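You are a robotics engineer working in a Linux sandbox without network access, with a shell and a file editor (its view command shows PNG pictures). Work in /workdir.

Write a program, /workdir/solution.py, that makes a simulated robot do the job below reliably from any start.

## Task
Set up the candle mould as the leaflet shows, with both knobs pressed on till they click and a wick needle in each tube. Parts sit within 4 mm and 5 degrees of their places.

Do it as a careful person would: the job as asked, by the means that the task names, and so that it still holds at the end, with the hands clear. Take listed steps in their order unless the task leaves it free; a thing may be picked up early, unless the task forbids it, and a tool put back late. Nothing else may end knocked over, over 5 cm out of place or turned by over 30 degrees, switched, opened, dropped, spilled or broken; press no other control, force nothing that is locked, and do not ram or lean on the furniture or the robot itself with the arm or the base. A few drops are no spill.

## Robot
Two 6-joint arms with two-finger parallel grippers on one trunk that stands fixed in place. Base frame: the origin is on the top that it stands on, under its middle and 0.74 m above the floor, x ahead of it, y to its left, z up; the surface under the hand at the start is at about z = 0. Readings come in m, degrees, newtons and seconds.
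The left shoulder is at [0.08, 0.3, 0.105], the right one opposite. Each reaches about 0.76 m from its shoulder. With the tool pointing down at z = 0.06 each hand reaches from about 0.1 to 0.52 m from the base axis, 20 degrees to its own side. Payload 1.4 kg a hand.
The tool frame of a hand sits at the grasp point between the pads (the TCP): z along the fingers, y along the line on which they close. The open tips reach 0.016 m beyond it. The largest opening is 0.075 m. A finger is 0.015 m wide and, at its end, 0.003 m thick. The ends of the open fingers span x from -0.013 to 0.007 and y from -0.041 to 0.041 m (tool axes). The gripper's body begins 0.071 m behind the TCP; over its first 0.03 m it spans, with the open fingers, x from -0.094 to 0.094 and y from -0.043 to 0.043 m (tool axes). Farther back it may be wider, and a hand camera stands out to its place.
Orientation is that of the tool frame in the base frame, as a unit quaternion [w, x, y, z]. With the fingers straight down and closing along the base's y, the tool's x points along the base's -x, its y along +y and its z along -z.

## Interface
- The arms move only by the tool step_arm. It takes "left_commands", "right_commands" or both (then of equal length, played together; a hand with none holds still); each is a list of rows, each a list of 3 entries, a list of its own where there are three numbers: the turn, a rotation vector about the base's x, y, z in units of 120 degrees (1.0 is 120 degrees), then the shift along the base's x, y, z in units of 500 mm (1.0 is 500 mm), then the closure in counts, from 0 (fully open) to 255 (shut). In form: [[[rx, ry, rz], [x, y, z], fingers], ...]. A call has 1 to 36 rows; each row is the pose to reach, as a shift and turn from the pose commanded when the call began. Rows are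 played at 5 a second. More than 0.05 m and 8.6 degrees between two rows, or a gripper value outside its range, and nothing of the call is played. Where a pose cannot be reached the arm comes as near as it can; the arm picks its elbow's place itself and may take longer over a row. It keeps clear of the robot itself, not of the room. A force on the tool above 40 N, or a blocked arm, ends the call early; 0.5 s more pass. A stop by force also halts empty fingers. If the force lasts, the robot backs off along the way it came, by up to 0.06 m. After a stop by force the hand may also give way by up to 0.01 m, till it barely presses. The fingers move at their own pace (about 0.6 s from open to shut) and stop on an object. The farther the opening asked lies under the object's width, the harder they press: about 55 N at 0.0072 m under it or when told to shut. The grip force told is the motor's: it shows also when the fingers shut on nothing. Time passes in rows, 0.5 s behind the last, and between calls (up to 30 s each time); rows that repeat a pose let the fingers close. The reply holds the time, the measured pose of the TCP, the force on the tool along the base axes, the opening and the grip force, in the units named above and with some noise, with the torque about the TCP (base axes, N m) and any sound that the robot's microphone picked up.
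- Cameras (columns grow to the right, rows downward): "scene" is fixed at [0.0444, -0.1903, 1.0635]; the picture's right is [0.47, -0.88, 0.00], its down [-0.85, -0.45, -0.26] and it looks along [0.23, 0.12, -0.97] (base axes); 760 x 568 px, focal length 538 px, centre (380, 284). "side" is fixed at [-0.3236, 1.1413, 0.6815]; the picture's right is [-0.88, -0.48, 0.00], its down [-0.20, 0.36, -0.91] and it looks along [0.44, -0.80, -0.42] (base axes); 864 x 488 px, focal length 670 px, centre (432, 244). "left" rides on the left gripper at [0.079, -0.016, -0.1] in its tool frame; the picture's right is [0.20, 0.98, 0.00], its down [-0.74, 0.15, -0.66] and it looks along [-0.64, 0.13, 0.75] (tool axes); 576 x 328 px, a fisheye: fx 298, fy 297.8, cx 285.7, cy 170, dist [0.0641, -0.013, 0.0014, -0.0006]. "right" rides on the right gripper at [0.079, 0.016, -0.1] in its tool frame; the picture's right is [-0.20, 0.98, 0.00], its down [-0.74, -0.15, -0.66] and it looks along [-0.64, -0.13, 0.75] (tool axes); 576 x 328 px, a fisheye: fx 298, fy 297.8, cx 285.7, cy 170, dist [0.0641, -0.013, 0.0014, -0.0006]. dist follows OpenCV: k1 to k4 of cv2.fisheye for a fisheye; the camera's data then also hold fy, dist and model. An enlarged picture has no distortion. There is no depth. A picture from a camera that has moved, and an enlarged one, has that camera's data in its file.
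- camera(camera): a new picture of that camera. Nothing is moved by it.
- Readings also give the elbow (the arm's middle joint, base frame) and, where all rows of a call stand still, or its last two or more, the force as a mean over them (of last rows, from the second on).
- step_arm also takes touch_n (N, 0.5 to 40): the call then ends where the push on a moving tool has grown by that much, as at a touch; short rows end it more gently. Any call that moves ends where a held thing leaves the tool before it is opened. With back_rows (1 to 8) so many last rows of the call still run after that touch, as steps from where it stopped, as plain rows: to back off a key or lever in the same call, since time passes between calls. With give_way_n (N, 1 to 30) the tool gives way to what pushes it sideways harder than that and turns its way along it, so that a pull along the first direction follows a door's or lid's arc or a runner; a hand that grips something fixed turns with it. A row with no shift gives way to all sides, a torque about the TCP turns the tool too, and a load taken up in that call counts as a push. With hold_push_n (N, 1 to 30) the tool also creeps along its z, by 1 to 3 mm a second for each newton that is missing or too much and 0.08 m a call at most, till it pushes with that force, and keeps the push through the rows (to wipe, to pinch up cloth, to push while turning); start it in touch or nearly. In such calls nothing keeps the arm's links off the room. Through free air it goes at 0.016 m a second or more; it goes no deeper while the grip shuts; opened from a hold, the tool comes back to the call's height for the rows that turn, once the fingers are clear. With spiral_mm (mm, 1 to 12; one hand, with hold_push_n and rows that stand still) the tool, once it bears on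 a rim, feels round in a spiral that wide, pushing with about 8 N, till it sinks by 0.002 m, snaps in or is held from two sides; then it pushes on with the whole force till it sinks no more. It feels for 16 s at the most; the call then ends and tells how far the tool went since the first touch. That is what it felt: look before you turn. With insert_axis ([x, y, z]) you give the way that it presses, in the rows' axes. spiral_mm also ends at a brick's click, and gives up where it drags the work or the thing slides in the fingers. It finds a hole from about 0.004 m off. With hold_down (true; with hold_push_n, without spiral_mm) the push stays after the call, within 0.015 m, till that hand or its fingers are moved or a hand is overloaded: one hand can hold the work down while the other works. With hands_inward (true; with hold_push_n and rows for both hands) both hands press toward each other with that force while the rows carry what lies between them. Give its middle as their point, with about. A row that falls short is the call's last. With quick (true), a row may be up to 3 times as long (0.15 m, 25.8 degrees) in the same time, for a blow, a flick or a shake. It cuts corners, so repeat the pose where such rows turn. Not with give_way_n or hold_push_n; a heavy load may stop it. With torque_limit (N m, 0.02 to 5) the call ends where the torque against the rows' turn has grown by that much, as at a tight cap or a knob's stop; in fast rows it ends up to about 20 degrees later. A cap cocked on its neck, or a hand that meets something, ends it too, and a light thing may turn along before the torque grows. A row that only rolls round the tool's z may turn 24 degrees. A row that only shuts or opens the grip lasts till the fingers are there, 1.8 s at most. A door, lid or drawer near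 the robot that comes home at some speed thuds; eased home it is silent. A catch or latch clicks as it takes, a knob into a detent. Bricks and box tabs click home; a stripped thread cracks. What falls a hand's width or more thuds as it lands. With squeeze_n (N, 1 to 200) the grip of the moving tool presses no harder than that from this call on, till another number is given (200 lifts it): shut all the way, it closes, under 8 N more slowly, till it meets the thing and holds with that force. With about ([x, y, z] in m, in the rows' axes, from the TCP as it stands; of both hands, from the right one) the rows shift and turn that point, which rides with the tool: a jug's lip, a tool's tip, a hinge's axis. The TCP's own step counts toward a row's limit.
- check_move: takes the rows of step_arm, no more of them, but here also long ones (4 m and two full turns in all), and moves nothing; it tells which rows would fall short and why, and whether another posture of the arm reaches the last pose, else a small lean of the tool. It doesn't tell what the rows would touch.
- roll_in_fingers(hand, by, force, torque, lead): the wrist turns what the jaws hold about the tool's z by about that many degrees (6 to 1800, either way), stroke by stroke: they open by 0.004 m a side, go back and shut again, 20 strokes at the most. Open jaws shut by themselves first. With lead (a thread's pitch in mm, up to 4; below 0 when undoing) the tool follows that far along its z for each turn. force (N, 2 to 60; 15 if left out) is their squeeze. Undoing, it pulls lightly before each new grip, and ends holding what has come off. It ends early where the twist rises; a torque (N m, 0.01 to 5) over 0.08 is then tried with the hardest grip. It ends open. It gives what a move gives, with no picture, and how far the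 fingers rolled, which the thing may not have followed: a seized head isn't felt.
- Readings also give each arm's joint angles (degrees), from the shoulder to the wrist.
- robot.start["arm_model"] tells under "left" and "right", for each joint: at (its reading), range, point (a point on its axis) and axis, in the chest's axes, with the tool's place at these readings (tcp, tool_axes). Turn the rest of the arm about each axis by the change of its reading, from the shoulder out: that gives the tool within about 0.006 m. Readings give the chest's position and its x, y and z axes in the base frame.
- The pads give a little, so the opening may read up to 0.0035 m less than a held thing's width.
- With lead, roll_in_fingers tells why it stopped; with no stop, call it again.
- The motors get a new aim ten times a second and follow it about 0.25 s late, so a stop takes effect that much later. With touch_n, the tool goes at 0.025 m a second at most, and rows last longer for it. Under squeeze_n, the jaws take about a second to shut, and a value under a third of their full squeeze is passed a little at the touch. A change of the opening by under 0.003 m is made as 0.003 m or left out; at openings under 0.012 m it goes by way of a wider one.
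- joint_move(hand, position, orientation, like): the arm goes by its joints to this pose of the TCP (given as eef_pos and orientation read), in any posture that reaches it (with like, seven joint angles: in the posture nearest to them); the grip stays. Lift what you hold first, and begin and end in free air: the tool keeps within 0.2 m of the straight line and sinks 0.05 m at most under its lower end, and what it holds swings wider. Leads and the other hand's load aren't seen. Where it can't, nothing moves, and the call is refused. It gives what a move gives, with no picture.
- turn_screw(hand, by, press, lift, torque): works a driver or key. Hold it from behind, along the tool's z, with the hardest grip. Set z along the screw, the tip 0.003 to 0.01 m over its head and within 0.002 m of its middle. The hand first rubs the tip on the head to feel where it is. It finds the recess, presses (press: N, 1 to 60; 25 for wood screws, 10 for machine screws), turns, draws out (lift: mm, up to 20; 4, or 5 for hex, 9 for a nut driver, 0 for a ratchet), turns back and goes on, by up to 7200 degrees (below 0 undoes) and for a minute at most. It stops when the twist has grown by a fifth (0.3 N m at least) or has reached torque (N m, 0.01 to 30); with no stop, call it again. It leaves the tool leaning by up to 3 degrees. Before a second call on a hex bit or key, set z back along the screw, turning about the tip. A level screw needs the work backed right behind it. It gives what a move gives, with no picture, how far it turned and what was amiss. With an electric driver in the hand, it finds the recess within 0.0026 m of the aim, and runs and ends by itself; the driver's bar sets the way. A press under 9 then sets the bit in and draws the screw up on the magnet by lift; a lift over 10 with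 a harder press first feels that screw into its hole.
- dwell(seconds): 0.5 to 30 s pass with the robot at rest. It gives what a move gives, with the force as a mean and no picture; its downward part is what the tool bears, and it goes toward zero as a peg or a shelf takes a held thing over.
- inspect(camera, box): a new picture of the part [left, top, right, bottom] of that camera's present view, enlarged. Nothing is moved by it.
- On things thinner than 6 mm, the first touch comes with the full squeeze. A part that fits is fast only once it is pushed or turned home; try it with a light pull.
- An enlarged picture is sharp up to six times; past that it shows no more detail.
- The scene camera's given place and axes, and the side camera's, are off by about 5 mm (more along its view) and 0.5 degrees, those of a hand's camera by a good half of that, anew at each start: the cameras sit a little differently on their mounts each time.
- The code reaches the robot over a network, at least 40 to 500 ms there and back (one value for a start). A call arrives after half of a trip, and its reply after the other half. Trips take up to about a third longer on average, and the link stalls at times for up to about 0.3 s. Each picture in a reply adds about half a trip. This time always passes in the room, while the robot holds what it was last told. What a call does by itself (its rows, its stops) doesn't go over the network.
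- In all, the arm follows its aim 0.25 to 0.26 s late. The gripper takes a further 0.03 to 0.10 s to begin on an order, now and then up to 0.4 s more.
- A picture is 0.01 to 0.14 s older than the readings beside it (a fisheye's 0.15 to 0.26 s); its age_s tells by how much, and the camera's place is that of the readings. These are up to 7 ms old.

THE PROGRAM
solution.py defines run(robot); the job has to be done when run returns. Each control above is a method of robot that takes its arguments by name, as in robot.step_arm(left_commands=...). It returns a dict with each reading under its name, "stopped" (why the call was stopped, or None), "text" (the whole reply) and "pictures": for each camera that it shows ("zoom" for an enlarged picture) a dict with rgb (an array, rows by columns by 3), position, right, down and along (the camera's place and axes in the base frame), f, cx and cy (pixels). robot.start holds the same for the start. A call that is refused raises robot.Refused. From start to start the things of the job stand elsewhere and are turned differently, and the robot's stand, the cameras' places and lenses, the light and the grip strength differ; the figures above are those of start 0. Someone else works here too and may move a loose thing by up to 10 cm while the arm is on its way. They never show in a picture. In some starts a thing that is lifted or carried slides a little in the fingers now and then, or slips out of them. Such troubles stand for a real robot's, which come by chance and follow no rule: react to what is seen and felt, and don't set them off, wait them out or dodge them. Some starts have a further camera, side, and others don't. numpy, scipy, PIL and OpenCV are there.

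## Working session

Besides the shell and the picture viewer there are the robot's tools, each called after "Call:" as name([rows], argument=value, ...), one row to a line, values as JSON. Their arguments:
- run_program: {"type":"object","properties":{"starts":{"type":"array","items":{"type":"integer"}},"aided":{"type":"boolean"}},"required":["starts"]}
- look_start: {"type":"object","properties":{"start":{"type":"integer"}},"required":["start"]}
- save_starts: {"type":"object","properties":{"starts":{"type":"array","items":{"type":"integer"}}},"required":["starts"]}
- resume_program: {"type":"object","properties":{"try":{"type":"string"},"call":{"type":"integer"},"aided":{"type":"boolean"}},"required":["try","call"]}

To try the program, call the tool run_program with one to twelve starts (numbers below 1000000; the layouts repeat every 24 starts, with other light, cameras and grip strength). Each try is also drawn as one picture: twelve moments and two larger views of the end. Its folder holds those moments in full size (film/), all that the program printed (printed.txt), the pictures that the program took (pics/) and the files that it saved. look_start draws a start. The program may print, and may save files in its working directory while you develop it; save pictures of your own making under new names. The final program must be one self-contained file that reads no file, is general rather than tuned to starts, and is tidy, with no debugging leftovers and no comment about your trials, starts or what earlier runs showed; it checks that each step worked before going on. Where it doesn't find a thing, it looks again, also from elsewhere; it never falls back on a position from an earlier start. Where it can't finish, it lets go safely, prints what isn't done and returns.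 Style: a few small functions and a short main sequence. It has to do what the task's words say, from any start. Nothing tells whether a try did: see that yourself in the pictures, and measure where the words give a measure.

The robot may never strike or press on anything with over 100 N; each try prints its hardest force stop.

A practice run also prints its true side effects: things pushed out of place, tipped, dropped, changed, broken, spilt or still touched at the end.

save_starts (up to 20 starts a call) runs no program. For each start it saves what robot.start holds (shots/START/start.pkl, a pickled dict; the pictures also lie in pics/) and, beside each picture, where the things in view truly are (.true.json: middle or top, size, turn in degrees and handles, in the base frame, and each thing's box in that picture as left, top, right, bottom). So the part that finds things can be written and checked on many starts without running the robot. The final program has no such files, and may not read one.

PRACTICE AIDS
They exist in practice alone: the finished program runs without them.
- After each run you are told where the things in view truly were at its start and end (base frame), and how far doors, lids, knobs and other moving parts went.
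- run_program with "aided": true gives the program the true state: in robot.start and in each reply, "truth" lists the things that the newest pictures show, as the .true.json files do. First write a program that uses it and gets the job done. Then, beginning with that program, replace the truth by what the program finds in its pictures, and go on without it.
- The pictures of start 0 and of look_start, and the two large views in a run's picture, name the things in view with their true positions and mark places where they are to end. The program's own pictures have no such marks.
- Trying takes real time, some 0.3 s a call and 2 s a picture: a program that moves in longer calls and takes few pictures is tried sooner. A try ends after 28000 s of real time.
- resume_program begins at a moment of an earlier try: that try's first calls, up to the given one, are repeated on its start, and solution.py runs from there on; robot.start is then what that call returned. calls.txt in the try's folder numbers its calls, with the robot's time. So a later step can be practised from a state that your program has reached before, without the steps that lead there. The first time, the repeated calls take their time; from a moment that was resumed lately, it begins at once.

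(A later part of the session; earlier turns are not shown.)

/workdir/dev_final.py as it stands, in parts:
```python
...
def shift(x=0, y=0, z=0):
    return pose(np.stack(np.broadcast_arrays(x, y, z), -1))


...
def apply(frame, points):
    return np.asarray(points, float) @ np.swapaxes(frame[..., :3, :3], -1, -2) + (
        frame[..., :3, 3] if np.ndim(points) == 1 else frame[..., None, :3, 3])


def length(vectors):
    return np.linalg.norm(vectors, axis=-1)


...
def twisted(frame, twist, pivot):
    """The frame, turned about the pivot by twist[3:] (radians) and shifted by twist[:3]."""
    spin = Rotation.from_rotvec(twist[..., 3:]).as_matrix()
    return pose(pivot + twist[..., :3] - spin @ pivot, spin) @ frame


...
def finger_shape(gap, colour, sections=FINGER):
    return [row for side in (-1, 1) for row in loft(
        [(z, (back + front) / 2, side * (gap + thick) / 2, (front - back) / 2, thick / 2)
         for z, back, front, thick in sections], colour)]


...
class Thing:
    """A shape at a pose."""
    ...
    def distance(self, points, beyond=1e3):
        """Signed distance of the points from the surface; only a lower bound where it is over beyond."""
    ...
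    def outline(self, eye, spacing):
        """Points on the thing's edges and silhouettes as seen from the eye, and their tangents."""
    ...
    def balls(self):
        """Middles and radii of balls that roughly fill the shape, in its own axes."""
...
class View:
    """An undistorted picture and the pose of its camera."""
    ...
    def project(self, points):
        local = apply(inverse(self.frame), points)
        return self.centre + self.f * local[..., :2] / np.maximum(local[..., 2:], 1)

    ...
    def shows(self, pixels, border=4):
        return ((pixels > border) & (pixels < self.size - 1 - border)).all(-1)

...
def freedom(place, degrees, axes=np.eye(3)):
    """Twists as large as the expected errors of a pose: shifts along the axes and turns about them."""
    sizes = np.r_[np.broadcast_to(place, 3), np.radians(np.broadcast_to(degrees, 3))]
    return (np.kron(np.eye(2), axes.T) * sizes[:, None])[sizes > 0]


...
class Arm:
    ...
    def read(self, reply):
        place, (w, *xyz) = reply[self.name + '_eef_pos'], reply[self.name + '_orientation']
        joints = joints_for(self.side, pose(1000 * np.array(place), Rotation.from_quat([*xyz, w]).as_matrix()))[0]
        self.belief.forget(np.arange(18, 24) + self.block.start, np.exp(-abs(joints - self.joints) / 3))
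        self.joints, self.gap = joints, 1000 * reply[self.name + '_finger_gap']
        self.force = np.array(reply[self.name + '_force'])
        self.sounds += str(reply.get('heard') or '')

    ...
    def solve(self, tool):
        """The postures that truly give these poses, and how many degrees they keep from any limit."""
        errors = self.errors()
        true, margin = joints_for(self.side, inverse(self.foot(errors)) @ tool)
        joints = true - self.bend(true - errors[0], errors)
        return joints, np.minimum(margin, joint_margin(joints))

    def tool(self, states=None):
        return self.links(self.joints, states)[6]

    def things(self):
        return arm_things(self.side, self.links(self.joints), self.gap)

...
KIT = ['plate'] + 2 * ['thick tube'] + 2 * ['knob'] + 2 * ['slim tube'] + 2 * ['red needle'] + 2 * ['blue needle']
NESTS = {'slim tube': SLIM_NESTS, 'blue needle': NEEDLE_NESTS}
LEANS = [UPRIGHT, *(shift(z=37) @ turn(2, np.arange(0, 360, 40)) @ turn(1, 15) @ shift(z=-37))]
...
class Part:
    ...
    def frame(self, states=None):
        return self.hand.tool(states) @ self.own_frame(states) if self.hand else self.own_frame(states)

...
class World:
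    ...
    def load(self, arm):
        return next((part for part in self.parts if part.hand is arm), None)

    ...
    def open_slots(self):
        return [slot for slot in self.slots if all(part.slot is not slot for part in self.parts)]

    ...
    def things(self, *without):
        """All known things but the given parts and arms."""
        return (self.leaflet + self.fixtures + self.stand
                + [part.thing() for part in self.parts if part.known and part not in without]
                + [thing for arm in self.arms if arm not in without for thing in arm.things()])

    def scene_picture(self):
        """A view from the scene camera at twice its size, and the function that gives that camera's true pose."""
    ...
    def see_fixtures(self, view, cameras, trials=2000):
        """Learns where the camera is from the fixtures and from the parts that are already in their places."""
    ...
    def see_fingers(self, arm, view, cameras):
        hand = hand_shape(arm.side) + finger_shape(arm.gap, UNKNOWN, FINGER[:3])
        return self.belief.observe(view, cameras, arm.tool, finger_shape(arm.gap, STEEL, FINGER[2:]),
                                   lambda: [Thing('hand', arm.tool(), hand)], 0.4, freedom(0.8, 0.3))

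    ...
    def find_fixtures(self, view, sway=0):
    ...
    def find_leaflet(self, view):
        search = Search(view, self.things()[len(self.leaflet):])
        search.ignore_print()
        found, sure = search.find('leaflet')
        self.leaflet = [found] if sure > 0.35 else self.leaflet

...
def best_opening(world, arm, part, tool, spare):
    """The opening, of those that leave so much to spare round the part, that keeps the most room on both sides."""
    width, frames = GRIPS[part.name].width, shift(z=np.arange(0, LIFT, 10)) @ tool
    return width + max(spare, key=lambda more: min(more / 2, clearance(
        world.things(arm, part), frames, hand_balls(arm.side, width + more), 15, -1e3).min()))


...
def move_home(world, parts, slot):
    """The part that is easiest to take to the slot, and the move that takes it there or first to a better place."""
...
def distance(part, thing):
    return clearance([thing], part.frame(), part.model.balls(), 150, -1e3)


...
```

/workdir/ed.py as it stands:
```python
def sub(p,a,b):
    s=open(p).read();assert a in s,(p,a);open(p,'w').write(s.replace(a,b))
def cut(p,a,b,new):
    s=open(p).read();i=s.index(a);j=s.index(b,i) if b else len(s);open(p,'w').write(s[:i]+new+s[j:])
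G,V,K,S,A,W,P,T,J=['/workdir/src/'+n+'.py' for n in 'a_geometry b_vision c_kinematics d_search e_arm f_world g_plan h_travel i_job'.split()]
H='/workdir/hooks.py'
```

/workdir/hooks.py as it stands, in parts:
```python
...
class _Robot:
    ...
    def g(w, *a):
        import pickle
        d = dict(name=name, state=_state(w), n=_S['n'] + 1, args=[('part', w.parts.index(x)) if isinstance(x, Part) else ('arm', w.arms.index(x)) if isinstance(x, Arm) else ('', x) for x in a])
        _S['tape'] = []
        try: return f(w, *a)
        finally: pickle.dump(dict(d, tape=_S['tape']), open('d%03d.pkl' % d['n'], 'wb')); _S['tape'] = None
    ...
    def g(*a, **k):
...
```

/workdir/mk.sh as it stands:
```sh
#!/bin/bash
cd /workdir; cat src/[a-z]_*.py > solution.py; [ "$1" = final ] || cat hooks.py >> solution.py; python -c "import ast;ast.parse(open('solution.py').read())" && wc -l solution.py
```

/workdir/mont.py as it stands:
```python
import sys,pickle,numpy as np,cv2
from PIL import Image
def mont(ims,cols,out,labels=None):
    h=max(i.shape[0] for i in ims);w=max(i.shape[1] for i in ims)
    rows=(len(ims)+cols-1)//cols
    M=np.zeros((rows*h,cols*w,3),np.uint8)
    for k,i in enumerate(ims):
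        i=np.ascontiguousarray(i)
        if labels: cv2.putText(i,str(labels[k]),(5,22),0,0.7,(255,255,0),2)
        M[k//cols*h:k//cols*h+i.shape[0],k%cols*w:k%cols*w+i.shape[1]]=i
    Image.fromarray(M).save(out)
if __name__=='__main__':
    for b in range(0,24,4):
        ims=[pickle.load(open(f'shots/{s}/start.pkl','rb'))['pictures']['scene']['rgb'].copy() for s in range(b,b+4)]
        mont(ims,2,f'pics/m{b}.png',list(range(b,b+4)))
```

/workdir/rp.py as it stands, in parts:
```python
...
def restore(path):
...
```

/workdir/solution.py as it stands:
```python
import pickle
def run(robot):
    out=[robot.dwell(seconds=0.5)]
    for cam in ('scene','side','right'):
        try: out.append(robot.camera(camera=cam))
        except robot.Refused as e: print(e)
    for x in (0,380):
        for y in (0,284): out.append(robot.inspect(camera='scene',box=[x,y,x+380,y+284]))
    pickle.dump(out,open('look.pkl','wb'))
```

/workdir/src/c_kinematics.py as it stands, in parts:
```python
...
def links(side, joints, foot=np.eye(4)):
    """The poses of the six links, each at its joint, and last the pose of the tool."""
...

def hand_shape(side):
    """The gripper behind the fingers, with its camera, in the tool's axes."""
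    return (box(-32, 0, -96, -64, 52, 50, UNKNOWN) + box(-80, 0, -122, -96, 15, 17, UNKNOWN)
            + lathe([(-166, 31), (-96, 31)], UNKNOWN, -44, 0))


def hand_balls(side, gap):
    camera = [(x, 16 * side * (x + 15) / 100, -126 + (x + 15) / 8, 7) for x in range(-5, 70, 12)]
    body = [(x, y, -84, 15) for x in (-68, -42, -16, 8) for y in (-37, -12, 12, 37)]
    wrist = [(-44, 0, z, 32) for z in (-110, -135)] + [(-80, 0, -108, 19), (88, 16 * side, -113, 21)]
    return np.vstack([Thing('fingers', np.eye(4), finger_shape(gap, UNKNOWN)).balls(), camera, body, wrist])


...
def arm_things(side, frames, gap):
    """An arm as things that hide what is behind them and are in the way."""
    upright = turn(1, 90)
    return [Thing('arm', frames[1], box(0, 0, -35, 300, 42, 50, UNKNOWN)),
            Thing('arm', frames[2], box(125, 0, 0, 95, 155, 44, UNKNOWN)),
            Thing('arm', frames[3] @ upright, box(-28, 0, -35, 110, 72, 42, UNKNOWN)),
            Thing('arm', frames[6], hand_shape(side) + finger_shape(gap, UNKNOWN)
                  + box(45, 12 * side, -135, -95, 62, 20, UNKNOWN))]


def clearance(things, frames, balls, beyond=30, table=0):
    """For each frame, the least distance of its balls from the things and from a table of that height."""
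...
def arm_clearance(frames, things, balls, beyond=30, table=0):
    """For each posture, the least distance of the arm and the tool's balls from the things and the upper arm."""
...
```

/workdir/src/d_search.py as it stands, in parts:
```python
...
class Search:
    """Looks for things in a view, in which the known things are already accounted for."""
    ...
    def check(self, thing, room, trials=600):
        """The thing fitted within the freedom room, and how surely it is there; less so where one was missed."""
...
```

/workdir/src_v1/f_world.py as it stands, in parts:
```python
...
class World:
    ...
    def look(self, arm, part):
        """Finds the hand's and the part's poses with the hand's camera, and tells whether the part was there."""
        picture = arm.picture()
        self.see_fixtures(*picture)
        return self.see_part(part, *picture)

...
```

```bash
cd /workdir; ./mk.sh; export OMP_NUM_THREADS=1 OPENBLAS_NUM_THREADS=1; cat > t_wrist3.py <<'E'
from rp import *
from mont import mont
np.set_printoptions(precision=1,suppress=True,linewidth=200)
name,w,args,true=restore('/workdir/runs/036_start109/d076.pkl')
o=pickle.load(open(glob.glob('runs/037*/look.pkl')[0],'rb'))
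for a in w.arms: a.read(o[0])
arm=w.arms[1]; print(arm.joints); L=w.leaflet[0]
b=hand_balls(arm.side,arm.gap); dd=L.distance(apply(arm.tool(),b[:,:3]))-b[:,3]; print(dd.min(),b[dd.argmin()])
fr=arm.links(arm.joints); print([(l,(L.distance(apply(fr[l],s[:,:3]))-s[:,3]).round()) for l,s in LINK_BALLS])
def draw(pic,frame,h):
    v=View(pic)
    if frame: v.frame=frame(v.frame)
    c=v.project(apply(arm.tool(),[-50,0,-70]))
    if not v.shows(c,0): return []
    k=260/(h*v.f/length(arm.tool()[:3,3]-v.eye))
    im=cv2.warpAffine(v.rgb,np.array([[k,0,260-k*c[0]],[0,k,260-k*c[1]]]),(520,520),flags=cv2.INTER_CUBIC); v.centre=(v.centre-c)*k+260; v.f*=k
    im=(255*(im/255.)**0.55).astype(np.uint8); raw=im.copy()
    for p in v.project(Thing('f',arm.tool(),finger_shape(arm.gap,UNKNOWN)).outline(v.eye,3)[0]): cv2.circle(im,tuple(p.round().astype(int).tolist()),1,(0,255,0),-1)
    for p in v.project(L.outline(v.eye,4)[0]): cv2.circle(im,tuple(p.round().astype(int).tolist()),1,(255,0,0),-1)
    return [raw,im]
pics=[p for r in o for p in r['pictures'].values()]
sc=lambda g: twisted(g,w.belief.mean[w.scene_block]@freedom(7,0.4),g[:3,3])
ims=[i for p in pics[-4:] for i in draw(p,sc,140)]
if len(pics)>6: ims+=draw(pics[1],None,160)
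ims.append(cv2.resize(pics[-5]['rgb'],(520,296)))
mont(ims,3,'/workdir/pics/v.png',list('abcdefg'))
E
python t_wrist3.py
```

```text
1962 solution.py
[ 27.2  42.   68.8  49.9 101.9 -28.7]
1.774144653607257 [-83.9  28.8 -61.5   9.1]
[(1, array([355., 331., 315.])), (2, array([307., 258., 209., 159., 106.])), (3, array([90., 13., 46., 78., 69.]))]
```

View /workdir/pics/v.png

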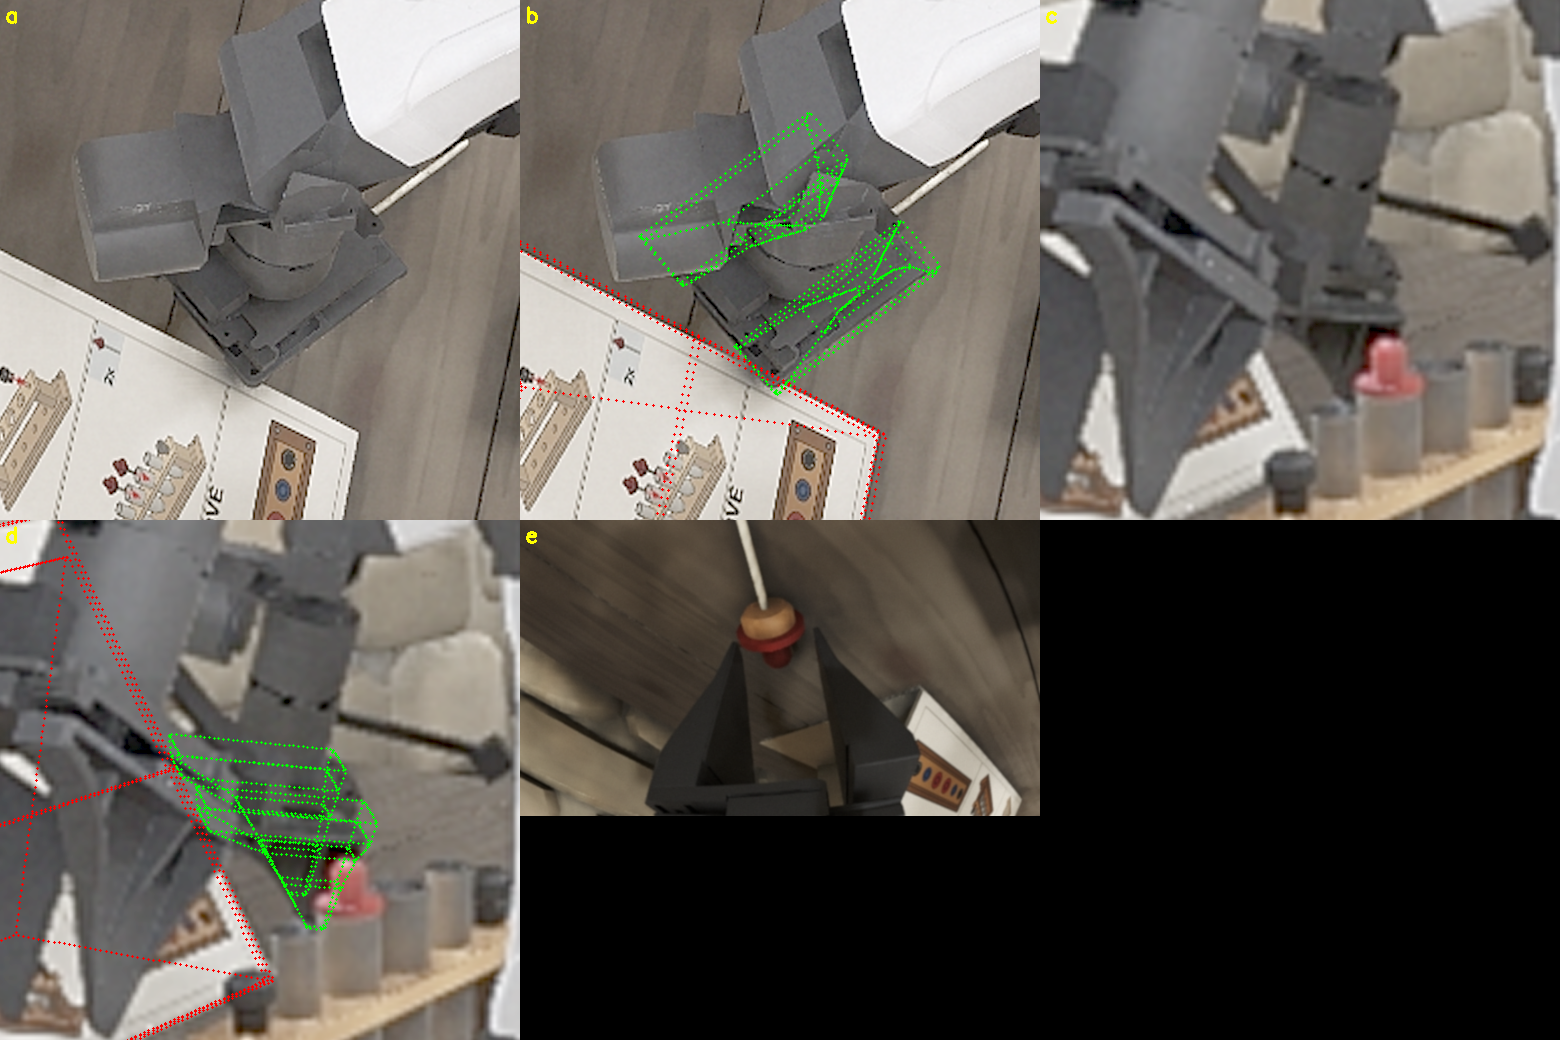

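```bash
cd /workdir; export OMP_NUM_THREADS=1 OPENBLAS_NUM_THREADS=1; python - <<'E'
from ed import *
sub(K,"""    return np.vstack([Thing('fingers', np.eye(4), finger_shape(gap, UNKNOWN)).balls(), camera, body, wrist])
""","""    heels = [(-89, sign * (gap / 2 + y), -63, 6) for sign in (-1, 1) for y in (5, 24)]
    return np.vstack([Thing('fingers', np.eye(4), finger_shape(gap, UNKNOWN)).balls(), heels, camera, body, wrist])
""")
E
./mk.sh; (python tp.py > tp_new2.txt 2>&1 &) ; sleep 575; cat tp_new2.txt
```

```text
1963 solution.py
{'plate': 291, 'knob': 99, 'thick tube': 324, 'slim tube': 324, 'red needle': 136, 'blue needle': 156}
 0 pl:0 kn:0 kn:1 th:7l-70 th:11l+70 sl:0 sl:0 re:1 re:2 bl:1 bl:1 t58
 1 pl:2 kn:1 kn:2 th:1 th:2 sl:0 sl:0 re:2 re:5r-70 bl:1 bl:1 t64
 2 pl:1 kn:0 kn:1 th:3 th>5l+100 th:2 sl:0 sl:0 re:5r+80 re>5r-70 re:1 bl:1 bl:1 t62
 3 pl:0 kn:0 kn:1 th:1 th:6l+80 sl:0 sl:0 re:1 re>4 re:1 bl:1 bl:1 t59
 4 pl:1 kn:0 kn:1 th:1 th>4r+120 th:1 sl:0 sl:0 re:2 re:5l+90 bl:1 bl:1 t57
 5 pl:1 th>5l-90 kn:0 kn:2 th:1 th:1 sl:0 sl:0 re:2 re:4l-60 bl:1 bl:1 t78
 6 pl:2 kn:1 kn:0 th:7r+80 th:9l+90 sl:0 sl:1 re:1 re:3 bl:1 bl:1 t54
 7 pl:0 kn:1 kn:1 th:1 th:3 sl:0 sl:0 re:2 re:3 bl:1 bl:1 t49
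 8 pl:2 kn:0 kn:2 th:1 th>4l-90 th:2 sl:1 sl:0 re:3 re>7r-70 re:2 bl:1 bl:1 t70
 9 pl:2 kn:1 kn:0 th:3 th:5l+90 sl:0 sl:0 re:2 re>10r-80S re:2 bl:1 bl:1 t55
10 pl:2 kn:0 kn:1 th:1 th>5l-100 th:2 sl:1 sl:0 re:6r+80 !!there is no way to hold the red needle t61
11 pl:2 kn:0 kn:1 th:1 th>6r+120 th:2 sl:1 sl:0 re:3 re>10r-90S re:2 bl:1 bl:1 t51
12 pl:1 kn:0 kn:1 th:3 th>11l-100 th:1 sl:0 sl:0 re:3 re:5r+80 bl:1 bl:1 t58
13 pl:2 kn:1 kn:1 th:1 th:28l+80 sl:0 sl:0 re:2 re:6r+90 bl:1 bl:1 t48
14 pl:2 kn:0 kn:1 th:1 th:5l-70 sl:0 sl:0 re:1 re:3 bl:1 bl:1 t47
15 pl:3 kn:1 kn:1 th:1 th:1 sl:0 sl:0 re:2 re:5r-60 bl:1 bl:1 t50
16 pl:2 kn:1 kn:1 th:7l-60 th>5l+100 th:1 sl:0 sl:0 re:5r+80 re:7r+60 bl:1 bl:1 t69
17 pl:2 kn:0 kn:1 th:7l+80 th:9l+80 sl:0 sl:0 re:2 re:2 bl:1 bl:1 t60
```

```bash
cd /workdir; sleep 330; tail -n +14 tp_new2.txt
```

```text
12 pl:1 kn:0 kn:1 th:3 th>11l-100 th:1 sl:0 sl:0 re:3 re:5r+80 bl:1 bl:1 t58
13 pl:2 kn:1 kn:1 th:1 th:28l+80 sl:0 sl:0 re:2 re:6r+90 bl:1 bl:1 t48
14 pl:2 kn:0 kn:1 th:1 th:5l-70 sl:0 sl:0 re:1 re:3 bl:1 bl:1 t47
15 pl:3 kn:1 kn:1 th:1 th:1 sl:0 sl:0 re:2 re:5r-60 bl:1 bl:1 t50
16 pl:2 kn:1 kn:1 th:7l-60 th>5l+100 th:1 sl:0 sl:0 re:5r+80 re:7r+60 bl:1 bl:1 t69
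17 pl:2 kn:0 kn:1 th:7l+80 th:9l+80 sl:0 sl:0 re:2 re:2 bl:1 bl:1 t60
18 pl:2 kn:0 kn:1 th:0 th:1 sl:0 sl:0 re:2 re:3 bl:1 bl:1 t67
19 pl:0 kn:1 kn:2 th:5l-60 th>7l-100 th:4 sl:1 sl:0 re:2 re:3 bl:1 bl:1 t65
20 pl:2 kn:1 kn:1 th:1 th:3 sl:0 sl:0 re:2 re:2 bl:1 bl:1 t55
21 pl:1 kn:0 kn:2 th:3 th>5l+120 th:1 sl:1 sl:0 re:2 re:2 bl:1 bl:1 t64
22 pl:2 kn:0 kn:1 th:1 th>9l+120 th:3 sl:1 sl:0 re:2 re>9r+100S re:2 bl:1 bl:1 t65
23 pl:2 kn:1 kn:1 th:2 th:5l+70 sl:1 sl:1 re:2 re>6r-70 re:2 bl:1 bl:1 t47
```

```bash
cd /workdir; export OMP_NUM_THREADS=1 OPENBLAS_NUM_THREADS=1; cat > t_l13.py <<'E'
from rp import *
np.set_printoptions(precision=1,suppress=True,linewidth=200)
for path in ('036_start109/d076.pkl','030_start85/d068.pkl'):
    name,w,args,true=restore('runs/'+path)
    for a in w.arms: a.joints=PARK*1.
    p=args[1]; part,m=move_home(w,[p],w.open_slots()[0]); a=m.arm; L=w.leaflet[0]
    print(path,'cost',m.cost,a.name,m.grip[:3,3],m.target in w.slots,'tool',m.tool[:3,3],m.tool[:3,0],m.tool[:3,2],'opening',best_opening(w,a,p,m.tool,(6,8,11,14,18,24)))
    for gap in (21,23,29,33,39): print('  ',gap,clearance([L],m.tool,hand_balls(a.side,gap),table=-1e3).round(1),arm_clearance(a.links(a.solve(m.tool)[0]),[L],hand_balls(a.side,gap),table=-1e3).round(1))
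E
python t_l13.py
```

```text
036_start109/d076.pkl cost 10.224333363942977 right [13.5  0.  99. ] True tool [ 506.6 -144.9   30.8] [-0.6 -0.8 -0.2] [ 0.3 -0.  -1. ] opening 20.8
   21 2.5 2.5
   23 2.2 2.3
   29 1.6 1.6
   33 1.5 1.5
   39 1.9 1.9
030_start85/d068.pkl cost 7.1556563528755905 right [13.5  0.  99. ] True tool [ 524.2 -129.1   30.8] [-0.6 -0.8 -0.2] [ 0.3 -0.  -1. ] opening 38.8
   21 4.6 4.6
   23 4.4 4.4
   29 4.2 4.2
   33 4.4 4.4
   39 5.1 5.2
```

```bash
cd /workdir; export OMP_NUM_THREADS=1 OPENBLAS_NUM_THREADS=1; cat > t_nest2.py <<'E'
from rp import *
from multiprocessing import Pool
def one(d):
    name,w,args,true=restore(d+'/d001.pkl'); v,c=w.scene_picture(); w.find_fixtures(v); w.see_fixtures(v,c); w.find_leaflet(v)
    S=Search(v,w.things()); out=d[5:]; t0=time.time()
    for n,N in (('thick tube',THICK_NESTS),('red needle',NEEDLE_NESTS),('slim tube',SLIM_NESTS),('blue needle',NEEDLE_NESTS)):
        out+=' | %s'%n[:4]
        for spot in N: out+=' %.2f'%max(S.check(Thing(n,w.origin@shift(*spot,NEST_FLOOR)@l),freedom([1.5,1.5,0],[2,2,0]))[1] for l in LEANS)
    return out+' t%.0f'%(time.time()-t0)
if __name__=='__main__':
    with Pool(2) as p:
        for o in p.imap(one,sorted(glob.glob('runs/028_*')+glob.glob('runs/030_*')+glob.glob('runs/025_*'))): print(o,flush=True)
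E
python t_nest2.py
```

```text
025_start26 | thic 0.47 0.62 | red  0.06 0.04 0.04 0.04 | slim 1.00 1.00 | blue 0.86 0.92 0.03 0.04 t4
025_start29 | thic 0.31 0.10 | red  0.06 0.04 0.04 0.04 | slim 0.98 0.71 | blue 0.83 0.85 0.03 0.03 t5
025_start35 | thic 0.58 0.21 | red  0.04 0.04 0.03 0.04 | slim 1.00 0.83 | blue 0.92 0.94 0.04 0.04 t4
025_start37 | thic 0.52 0.61 | red  0.05 0.05 0.04 0.01 | slim 0.99 0.93 | blue 0.83 0.89 0.07 0.02 t4
025_start43 | thic 0.47 0.12 | red  0.06 0.05 0.03 0.05 | slim 1.00 0.77 | blue 0.88 0.79 0.04 0.05 t5
025_start45 | thic 0.37 0.59 | red  0.06 0.04 0.04 0.03 | slim 1.00 0.99 | blue 0.89 0.84 0.06 0.03 t5
025_start46 | thic 0.53 0.55 | red  0.06 0.05 0.03 0.04 | slim 0.95 0.82 | blue 0.87 0.87 0.05 0.05 t4
025_start47 | thic 0.13 0.10 | red  0.06 0.05 0.04 0.04 | slim 0.99 0.74 | blue 0.80 0.85 0.03 0.06 t4
028_start72 | thic 0.43 0.49 | red  0.04 0.04 0.03 0.01 | slim 0.98 1.00 | blue 0.94 0.85 0.05 0.02 t4
028_start73 | thic 0.16 0.07 | red  0.06 0.06 0.03 0.05 | slim 0.89 0.67 | blue 0.90 0.89 0.05 0.05 t4
028_start74 | thic 0.58 0.59 | red  0.06 0.04 0.03 0.04 | slim 0.96 0.95 | blue 0.82 0.86 0.05 0.05 t4
028_start76 | thic 0.62 0.54 | red  0.06 0.04 0.04 0.03 | slim 1.00 1.00 | blue 0.94 0.91 0.04 0.03 t4
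028_start77 | thic 0.48 0.56 | red  0.04 0.05 0.03 0.03 | slim 1.00 0.66 | blue 0.84 0.80 0.05 0.03 t4
028_start79 | thic 0.60 0.55 | red  0.06 0.04 0.04 0.04 | slim 1.00 1.00 | blue 0.90 0.85 0.03 0.04 t4
028_start80 | thic 0.49 0.14 | red  0.05 0.04 0.04 0.04 | slim 1.00 0.86 | blue 0.84 0.87 0.05 0.05 t4
028_start81 | thic 0.58 0.59 | red  0.05 0.03 0.02 0.03 | slim 1.00 0.85 | blue 0.60 0.88 0.03 0.04 t4
030_start82 | thic 0.52 0.46 | red  0.07 0.04 0.04 0.03 | slim 1.00 1.00 | blue 0.91 0.88 0.05 0.02 t4
030_start83 | thic 0.54 0.55 | red  0.04 0.04 0.03 0.05 | slim 1.00 1.00 | blue 0.93 0.86 0.06 0.04 t4
030_start84 | thic 0.58 0.56 | red  0.04 0.03 0.03 0.04 | slim 0.96 0.82 | blue 0.80 0.92 0.06 0.03 t4
030_start85 | thic 0.48 0.14 | red  0.04 0.05 0.03 0.04 | slim 1.00 0.80 | blue 0.84 0.78 0.03 0.05 t4
030_start86 | thic 0.49 0.51 | red  0.07 0.04 0.04 0.02 | slim 0.98 0.98 | blue 0.93 0.94 0.05 0.02 t3
030_start87 | thic 0.51 0.64 | red  0.04 0.04 0.03 0.03 | slim 1.00 1.00 | blue 0.82 0.88 0.03 0.01 t4
030_start88 | thic 0.53 0.12 | red  0.04 0.03 0.03 0.03 | slim 0.98 0.67 | blue 0.84 0.86 0.02 0.04 t4
030_start89 | thic 0.50 0.63 | red  0.06 0.05 0.04 0.03 | slim 1.00 1.00 | blue 0.89 0.91 0.05 0.03 t4
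```

```bash
cd /workdir; python - <<'E'
from ed import *
sub(W,"NESTS = {'slim tube': SLIM_NESTS, 'blue needle': NEEDLE_NESTS}","NESTS = {'slim tube': SLIM_NESTS, 'red needle': NEEDLE_NESTS, 'blue needle': NEEDLE_NESTS}")
E
./mk.sh final; python -m pyflakes solution.py 2>&1 | head; python - <<'E'
import ast,re,collections
s=open('solution.py').read(); t=ast.parse(s)
uses=collections.Counter()
for n in ast.walk(t):
    if isinstance(n,ast.Name) and isinstance(n.ctx,ast.Load): uses[n.id]+=1
    if isinstance(n,ast.Attribute) and isinstance(n.ctx,ast.Load): uses[n.attr]+=1
for n in ast.walk(t):
    if isinstance(n,(ast.FunctionDef,ast.ClassDef)) and not uses[n.name] and not n.name.startswith('__'): print('unused def',n.name)
    if isinstance(n,ast.Name) and isinstance(n.ctx,ast.Store) and not uses[n.id] and n.id!='_': print('unused name',n.id,n.lineno)
    if isinstance(n,ast.Attribute) and isinstance(n.ctx,ast.Store) and not uses[n.attr]: print('unused attr',n.attr,n.lineno)
for f in ast.walk(t):
    if isinstance(f,ast.FunctionDef):
        loads={n.id for n in ast.walk(f) if isinstance(n,ast.Name) and isinstance(n.ctx,ast.Load)}
        for a in f.args.args:
            if a.arg not in loads and a.arg!='self': print('unused arg',f.name,a.arg)
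        for n in ast.walk(f):
            if isinstance(n,ast.Name) and isinstance(n.ctx,ast.Store) and n.id not in loads and n.id!='_': print('unused local',f.name,n.id)
L=sorted(((f.end_lineno-f.lineno+1,f.name) for f in ast.walk(t) if isinstance(f,ast.FunctionDef)),reverse=True); print(len(L),L[:12])
E
grep -n "#" solution.py | grep -v "# ----" | cut -c1-150
```

```text
1808 solution.py
python3.13: No module named pyflakes
unused def run
unused arg hand_shape side
175 [(31, 'put'), (31, 'hit'), (29, 'guesses'), (27, 'outline'), (26, 'route'), (24, 'observe'), (22, 'glide'), (22, '__init__'), (22, '__init__'), (21, 'sight'), (20, 'rested'), (20, 'find')]
77:# each colour against the table's, in log units: brightness, red over green, green over blue, and their spreads
87:# a finger in the tool's axes, as (z, least x, most x, thickness)
573:# the room round the arms' feet into which the robot does not let a hand go
645:# for each kind of thing: the colour that it is sought by, and the ways in which it can rest
857:# how far an arm may differ from its readings: for each joint its zero, its sag under the hand, its backlash and
858:# its play from move to move (degrees); then the poses of the arm's foot and of the hand's camera (mm, radians)
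1010:# the leaflet's steps in their order: the kind of part and its place on the base (y, z)
1014:# the heights over its place at which each kind of part is lined up, just before it enters a hole
1696:PATIENCE = 10  # so many moves and troubles in a row may pass without one more part coming home
```

```bash
cd /workdir; sed -i 's/def hand_shape(side):/def hand_shape():/; s/hand_shape(side) +/hand_shape() +/; s/hand_shape(arm.side) +/hand_shape() +/' src/*.py; grep -n "hand_shape" src/*.py; sed -i 's/"""The gripper behind the fingers, with its camera, in the tool.s axes."""/"""The gripper behind the fingers, in the tool'"'"'s axes."""/' src/c_kinematics.py; grep -n -A2 "def hand_shape" src/c_kinematics.py; ./mk.sh final; cp -r src src_v7; cp solution.py final_v7.py
```

```text
src/c_kinematics.py:57:def hand_shape():
src/c_kinematics.py:95:            Thing('arm', frames[6], hand_shape() + finger_shape(gap, UNKNOWN)
src/f_world.py:117:        hand = hand_shape() + finger_shape(arm.gap, UNKNOWN, FINGER[:3])
57:def hand_shape():
58-    """The gripper behind the fingers, in the tool's axes."""
59-    return (box(-32, 0, -96, -64, 52, 50, UNKNOWN) + box(-80, 0, -122, -96, 15, 17, UNKNOWN)
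1808 solution.py
```

Call:
run_program(starts=[1008,1009,1010,1011,1012,1013,1014,1015])

```text
start 1008: the program ran to its end; ended at 1043 s after 805 calls; force stops 0; side effects: none; picture: runs/038_start1008/film.png
truly, at the start (base frame, m): rack plate middle [0.247, -0.036, 0.013], turned -76.0 degrees; slim mould tube middle [0.308, 0.392, 0.067], turned -90.0 degrees; blue wick needle middle [0.346, -0.13, 0.062], turned -90.0 degrees; slim mould tube middle [0.308, 0.328, 0.067], turned -90.0 degrees; blue wick needle middle [0.346, -0.194, 0.062], turned -90.0 degrees; thick mould tube middle [0.392, 0.475, 0.015], turned -58.0 degrees; red wick needle middle [0.192, -0.257, 0.011], turned 68.0 degrees; thick mould tube middle [0.396, 0.104, 0.016], turned -176.0 degrees; red wick needle middle [0.252, -0.268, 0.011], turned -160.0 degrees; black knob middle [0.235, 0.196, 0.015], turned 159.0 degrees; black knob middle [0.113, 0.11, 0.015], turned -138.0 degrees; candle mould leaflet middle [0.562, 0.001, 0.133], turned -82.0 degrees
truly, at the end (base frame, m): rack plate middle [0.331, 0.1, 0.081], turned -90.0 degrees; slim mould tube middle [0.33, 0.031, 0.069], turned 121.0 degrees; blue wick needle middle [0.33, 0.169, 0.097], turned -78.0 degrees; slim mould tube middle [0.33, 0.169, 0.069], turned -171.0 degrees; blue wick needle middle [0.33, 0.03, 0.097], turned -103.0 degrees; thick mould tube middle [0.33, 0.124, 0.069], turned 93.0 degrees; red wick needle middle [0.331, 0.076, 0.097], turned -154.0 degrees; thick mould tube middle [0.33, 0.076, 0.069], turned 101.0 degrees; red wick needle middle [0.329, 0.124, 0.097], turned -170.0 degrees; black knob middle [0.33, 0.208, 0.102], turned 93.0 degrees; black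 knob middle [0.33, -0.008, 0.102], turned 150.0 degrees
the thick tube does not lie as planned
the red needle does not lie as planned
The candle mould is set up.

start 1009: the program ran to its end; ended at 932 s after 765 calls; force stops 0; side effects: none; picture: runs/038_start1009/film.png
truly, at the start (base frame, m): rack plate middle [0.149, -0.117, 0.006], turned 120.0 degrees; slim mould tube middle [0.308, 0.192, 0.067], turned -90.0 degrees; blue wick needle middle [0.346, -0.33, 0.062], turned -90.0 degrees; slim mould tube middle [0.308, 0.128, 0.067], turned -90.0 degrees; blue wick needle middle [0.346, -0.394, 0.062], turned -90.0 degrees; thick mould tube middle [0.216, 0.194, 0.016], turned -18.0 degrees; red wick needle middle [0.183, -0.427, 0.011], turned -107.0 degrees; thick mould tube middle [0.279, 0.075, 0.015], turned -98.0 degrees; red wick needle middle [0.291, -0.531, 0.011], turned 80.0 degrees; black knob middle [0.42, -0.089, 0.015], turned -10.0 degrees; black knob middle [0.382, -0.24, 0.015], turned -151.0 degrees; candle mould leaflet middle [0.588, -0.234, 0.133], turned -80.0 degrees
truly, at the end (base frame, m): rack plate middle [0.331, -0.099, 0.081], turned 90.0 degrees; slim mould tube middle [0.33, -0.169, 0.069], turned -42.0 degrees; blue wick needle middle [0.329, -0.169, 0.097], turned -114.0 degrees; slim mould tube middle [0.33, -0.031, 0.069], turned 180.0 degrees; blue wick needle middle [0.33, -0.031, 0.097], turned -30.0 degrees; thick mould tube middle [0.33, -0.124, 0.069], turned 92.0 degrees; red wick needle middle [0.33, -0.125, 0.097], turned 73.0 degrees; thick mould tube middle [0.33, -0.076, 0.069], turned 140.0 degrees; red wick needle middle [0.33, -0.077, 0.097], turned 101.0 degrees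; black knob middle [0.33, 0.008, 0.102], turned -51.0 degrees; black knob middle [0.33, -0.208, 0.102], turned -129.0 degrees
the red needle is not seen where it was put
The candle mould is set up.

start 1010: the program ran to its end; ended at 1050 s after 789 calls; force stops 0; side effects: none; picture: runs/038_start1010/film.png
truly, at the start (base frame, m): rack plate middle [0.184, 0.064, 0.013], turned 123.0 degrees; slim mould tube middle [0.308, 0.392, 0.067], turned -90.0 degrees; blue wick needle middle [0.346, -0.13, 0.062], turned -90.0 degrees; slim mould tube middle [0.308, 0.328, 0.067], turned -90.0 degrees; blue wick needle middle [0.346, -0.194, 0.062], turned -90.0 degrees; thick mould tube middle [0.314, 0.469, 0.016], turned 108.0 degrees; red wick needle middle [0.09, -0.104, 0.011], turned -108.0 degrees; thick mould tube middle [0.471, 0.166, 0.015], turned 70.0 degrees; red wick needle middle [0.368, -0.273, 0.011], turned -130.0 degrees; black knob middle [0.421, -0.015, 0.015], turned -132.0 degrees; black knob middle [0.42, 0.041, 0.015], turned -102.0 degrees; candle mould leaflet middle [0.599, 0.008, 0.133], turned -101.0 degrees
truly, at the end (base frame, m): rack plate middle [0.331, 0.101, 0.081], turned 90.0 degrees; slim mould tube middle [0.33, 0.031, 0.069], turned -180.0 degrees; blue wick needle middle [0.33, 0.17, 0.097], turned -138.0 degrees; slim mould tube middle [0.33, 0.17, 0.069], turned -165.0 degrees; blue wick needle middle [0.33, 0.031, 0.097], turned -45.0 degrees; thick mould tube middle [0.33, 0.124, 0.069], turned 94.0 degrees; red wick needle middle [0.329, 0.124, 0.097], turned 118.0 degrees; thick mould tube middle [0.33, 0.076, 0.069], turned 117.0 degrees; red wick needle middle [0.329, 0.075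, 0.097], turned -146.0 degrees; black knob middle [0.33, -0.008, 0.102], turned 136.0 degrees; black knob middle [0.33, 0.208, 0.102], turned -124.0 degrees
The candle mould is set up.

start 1011: the program ran to its end; ended at 975 s after 745 calls; force stops 0; side effects: none; picture: runs/038_start1011/film.png
truly, at the start (base frame, m): rack plate middle [0.228, 0.1, 0.018], turned -90.0 degrees; slim mould tube middle [0.308, 0.392, 0.067], turned -90.0 degrees; blue wick needle middle [0.346, -0.13, 0.062], turned -90.0 degrees; slim mould tube middle [0.308, 0.328, 0.067], turned -90.0 degrees; blue wick needle middle [0.346, -0.194, 0.062], turned -90.0 degrees; thick mould tube middle [0.335, 0.262, 0.016], turned 90.0 degrees; red wick needle middle [0.299, -0.059, 0.011], turned -110.0 degrees; thick mould tube middle [0.458, 0.2, 0.016], turned -175.0 degrees; red wick needle middle [0.52, -0.204, 0.011], turned -116.0 degrees; black knob middle [0.147, 0.164, 0.015], turned 153.0 degrees; black knob middle [0.463, -0.038, 0.015], turned 3.0 degrees; candle mould leaflet middle [0.633, 0.134, 0.133], turned -90.0 degrees
truly, at the end (base frame, m): rack plate middle [0.331, 0.101, 0.081], turned -90.0 degrees; slim mould tube middle [0.33, 0.031, 0.069], turned 111.0 degrees; blue wick needle middle [0.33, 0.168, 0.097], turned -87.0 degrees; slim mould tube middle [0.33, 0.169, 0.069], turned 150.0 degrees; blue wick needle middle [0.33, 0.03, 0.097], turned -73.0 degrees; thick mould tube middle [0.33, 0.076, 0.069], turned 38.0 degrees; red wick needle middle [0.33, 0.123, 0.097], turned 96.0 degrees; thick mould tube middle [0.33, 0.124, 0.069], turned 82.0 degrees; red wick needle middle [0.33, 0.075, 0.097], turned 80.0 degrees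; black knob middle [0.33, 0.208, 0.102], turned 84.0 degrees; black knob middle [0.33, -0.008, 0.102], turned 19.0 degrees
the red needle is not seen where it was put
The candle mould is set up.

start 1012: the program ran to its end; ended at 1148 s after 867 calls; force stops 0; side effects: none; picture: runs/038_start1012/film.png
truly, at the start (base frame, m): rack plate middle [0.405, 0.146, 0.012], turned -79.0 degrees; slim mould tube middle [0.308, 0.392, 0.067], turned -90.0 degrees; blue wick needle middle [0.346, -0.13, 0.062], turned -90.0 degrees; slim mould tube middle [0.308, 0.328, 0.067], turned -90.0 degrees; blue wick needle middle [0.346, -0.194, 0.062], turned -90.0 degrees; thick mould tube middle [0.228, 0.441, 0.016], turned -9.0 degrees; red wick needle middle [0.243, -0.272, 0.011], turned 164.0 degrees; thick mould tube middle [0.149, 0.181, 0.016], turned -155.0 degrees; red wick needle middle [0.152, 0.033, 0.011], turned -98.0 degrees; black knob middle [0.107, -0.03, 0.015], turned 136.0 degrees; black knob middle [0.214, -0.026, 0.015], turned 125.0 degrees; candle mould leaflet middle [0.61, 0.229, 0.133], turned -102.0 degrees
truly, at the end (base frame, m): rack plate middle [0.331, 0.1, 0.081], turned -90.0 degrees; slim mould tube middle [0.33, 0.031, 0.069], turned -177.0 degrees; blue wick needle middle [0.33, 0.169, 0.097], turned -4.0 degrees; slim mould tube middle [0.33, 0.169, 0.069], turned -162.0 degrees; blue wick needle middle [0.329, 0.03, 0.097], turned -104.0 degrees; thick mould tube middle [0.33, 0.124, 0.069], turned -24.0 degrees; red wick needle middle [0.329, 0.124, 0.097], turned 110.0 degrees; thick mould tube middle [0.33, 0.076, 0.069], turned 137.0 degrees; red wick needle middle [0.329, 0.076,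 0.097], turned 46.0 degrees; black knob middle [0.33, 0.208, 0.102], turned -23.0 degrees; black knob middle [0.33, -0.008, 0.102], turned -142.0 degrees
the knob is not where it was
the knob does not lie as planned
the thick tube is not where it was
The candle mould is set up.

start 1013: the program ran to its end; ended at 1175 s after 899 calls; force stops 0; side effects: none; picture: runs/038_start1013/film.png
truly, at the start (base frame, m): rack plate middle [0.175, 0.156, 0.013], turned 94.0 degrees; slim mould tube middle [0.308, 0.392, 0.067], turned -90.0 degrees; blue wick needle middle [0.346, -0.13, 0.062], turned -90.0 degrees; slim mould tube middle [0.308, 0.328, 0.067], turned -90.0 degrees; blue wick needle middle [0.346, -0.194, 0.062], turned -90.0 degrees; thick mould tube middle [0.27, 0.137, 0.025], turned -28.0 degrees; red wick needle middle [0.274, -0.301, 0.011], turned 102.0 degrees; thick mould tube middle [0.404, 0.275, 0.015], turned -82.0 degrees; red wick needle middle [0.426, -0.013, 0.011], turned -166.0 degrees; black knob middle [0.394, 0.179, 0.015], turned 126.0 degrees; black knob middle [0.167, -0.056, 0.015], turned 101.0 degrees; candle mould leaflet middle [0.618, 0.087, 0.133], turned -87.0 degrees
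truly, at the end (base frame, m): rack plate middle [0.331, 0.101, 0.081], turned -90.0 degrees; slim mould tube middle [0.33, 0.031, 0.069], turned 144.0 degrees; blue wick needle middle [0.331, 0.168, 0.097], turned -38.0 degrees; slim mould tube middle [0.33, 0.169, 0.069], turned -172.0 degrees; blue wick needle middle [0.33, 0.031, 0.097], turned -99.0 degrees; thick mould tube middle [0.33, 0.076, 0.069], turned -4.0 degrees; red wick needle middle [0.329, 0.124, 0.097], turned 97.0 degrees; thick mould tube middle [0.33, 0.124, 0.069], turned 126.0 degrees; red wick needle middle [0.33, 0.076, 0.097], turned 91.0 degrees; black knob middle [0.33, -0.008, 0.102], turned -99.0 degrees; black knob middle [0.33, 0.208, 0.102], turned 130.0 degrees
the knob is not where it was
the left arm stopped in row 1 (left hand): the held thing left the tool; the commanded pose is now the measured one
The candle mould is set up.

start 1014: the program ran to its end; ended at 1290 s after 767 calls; force stops 0; side effects: none; picture: runs/038_start1014/film.png
truly, at the start (base frame, m): rack plate middle [0.129, -0.112, 0.006], turned 8.0 degrees; slim mould tube middle [0.308, 0.092, 0.067], turned -90.0 degrees; blue wick needle middle [0.346, -0.43, 0.062], turned -90.0 degrees; slim mould tube middle [0.308, 0.028, 0.067], turned -90.0 degrees; blue wick needle middle [0.346, -0.494, 0.062], turned -90.0 degrees; thick mould tube middle [0.522, 0.033, 0.016], turned 125.0 degrees; red wick needle middle [0.467, -0.264, 0.011], turned 41.0 degrees; thick mould tube middle [0.428, -0.128, 0.016], turned 73.0 degrees; red wick needle middle [0.178, -0.503, 0.011], turned -79.0 degrees; black knob middle [0.241, -0.3, 0.015], turned -112.0 degrees; black knob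 middle [0.254, -0.388, 0.015], turned -34.0 degrees; candle mould leaflet middle [0.639, -0.214, 0.133], turned -91.0 degrees
truly, at the end (base frame, m): rack plate middle [0.331, -0.2, 0.081], turned 90.0 degrees; slim mould tube middle [0.33, -0.269, 0.069], turned -141.0 degrees; blue wick needle middle [0.33, -0.131, 0.097], turned -63.0 degrees; slim mould tube middle [0.33, -0.131, 0.069], turned -103.0 degrees; blue wick needle middle [0.33, -0.268, 0.097], turned -91.0 degrees; thick mould tube middle [0.33, -0.224, 0.069], turned 73.0 degrees; red wick needle middle [0.33, -0.224, 0.097], turned 106.0 degrees; thick mould tube middle [0.33, -0.176, 0.069], turned 59.0 degrees; red wick needle middle [0.33, -0.177, 0.097], turned 157.0 degrees; black knob middle [0.33, -0.308, 0.102], turned -11.0 degrees; black knob middle [0.33, -0.092, 0.102], turned -46.0 degrees
The candle mould is set up.

start 1015: the program ran to its end; ended at 1239 s after 789 calls; force stops 0; side effects: none; picture: runs/038_start1015/film.png
truly, at the start (base frame, m): rack plate middle [0.176, 0.083, 0.014], turned 107.0 degrees; slim mould tube middle [0.308, 0.392, 0.067], turned -90.0 degrees; blue wick needle middle [0.346, -0.13, 0.062], turned -90.0 degrees; slim mould tube middle [0.308, 0.328, 0.067], turned -90.0 degrees; blue wick needle middle [0.346, -0.194, 0.062], turned -90.0 degrees; thick mould tube middle [0.231, 0.443, 0.016], turned -170.0 degrees; red wick needle middle [0.462, -0.055, 0.011], turned 45.0 degrees; thick mould tube middle [0.435, 0.082, 0.015], turned 140.0 degrees; red wick needle middle [0.52, 0.004, 0.011], turned -177.0 degrees; black knob middle [0.425, -0.281, 0.015], turned -16.0 degrees; black knob middle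 [0.145, -0.196, 0.015], turned 165.0 degrees; candle mould leaflet middle [0.633, 0.048, 0.133], turned -90.0 degrees
truly, at the end (base frame, m): rack plate middle [0.33, 0.101, 0.081], turned 90.0 degrees; slim mould tube middle [0.33, 0.031, 0.069], turned 177.0 degrees; blue wick needle middle [0.33, 0.169, 0.097], turned -69.0 degrees; slim mould tube middle [0.33, 0.169, 0.069], turned -171.0 degrees; blue wick needle middle [0.33, 0.031, 0.097], turned -71.0 degrees; thick mould tube middle [0.33, 0.124, 0.069], turned 50.0 degrees; red wick needle middle [0.329, 0.076, 0.097], turned -21.0 degrees; thick mould tube middle [0.33, 0.076, 0.069], turned 129.0 degrees; red wick needle middle [0.33, 0.124, 0.097], turned -89.0 degrees; black knob middle [0.33, -0.008, 0.102], turned 1.0 degrees; black knob middle [0.33, 0.208, 0.102], turned -7.0 degrees
the plate is not where it was
The candle mould is set up.
```

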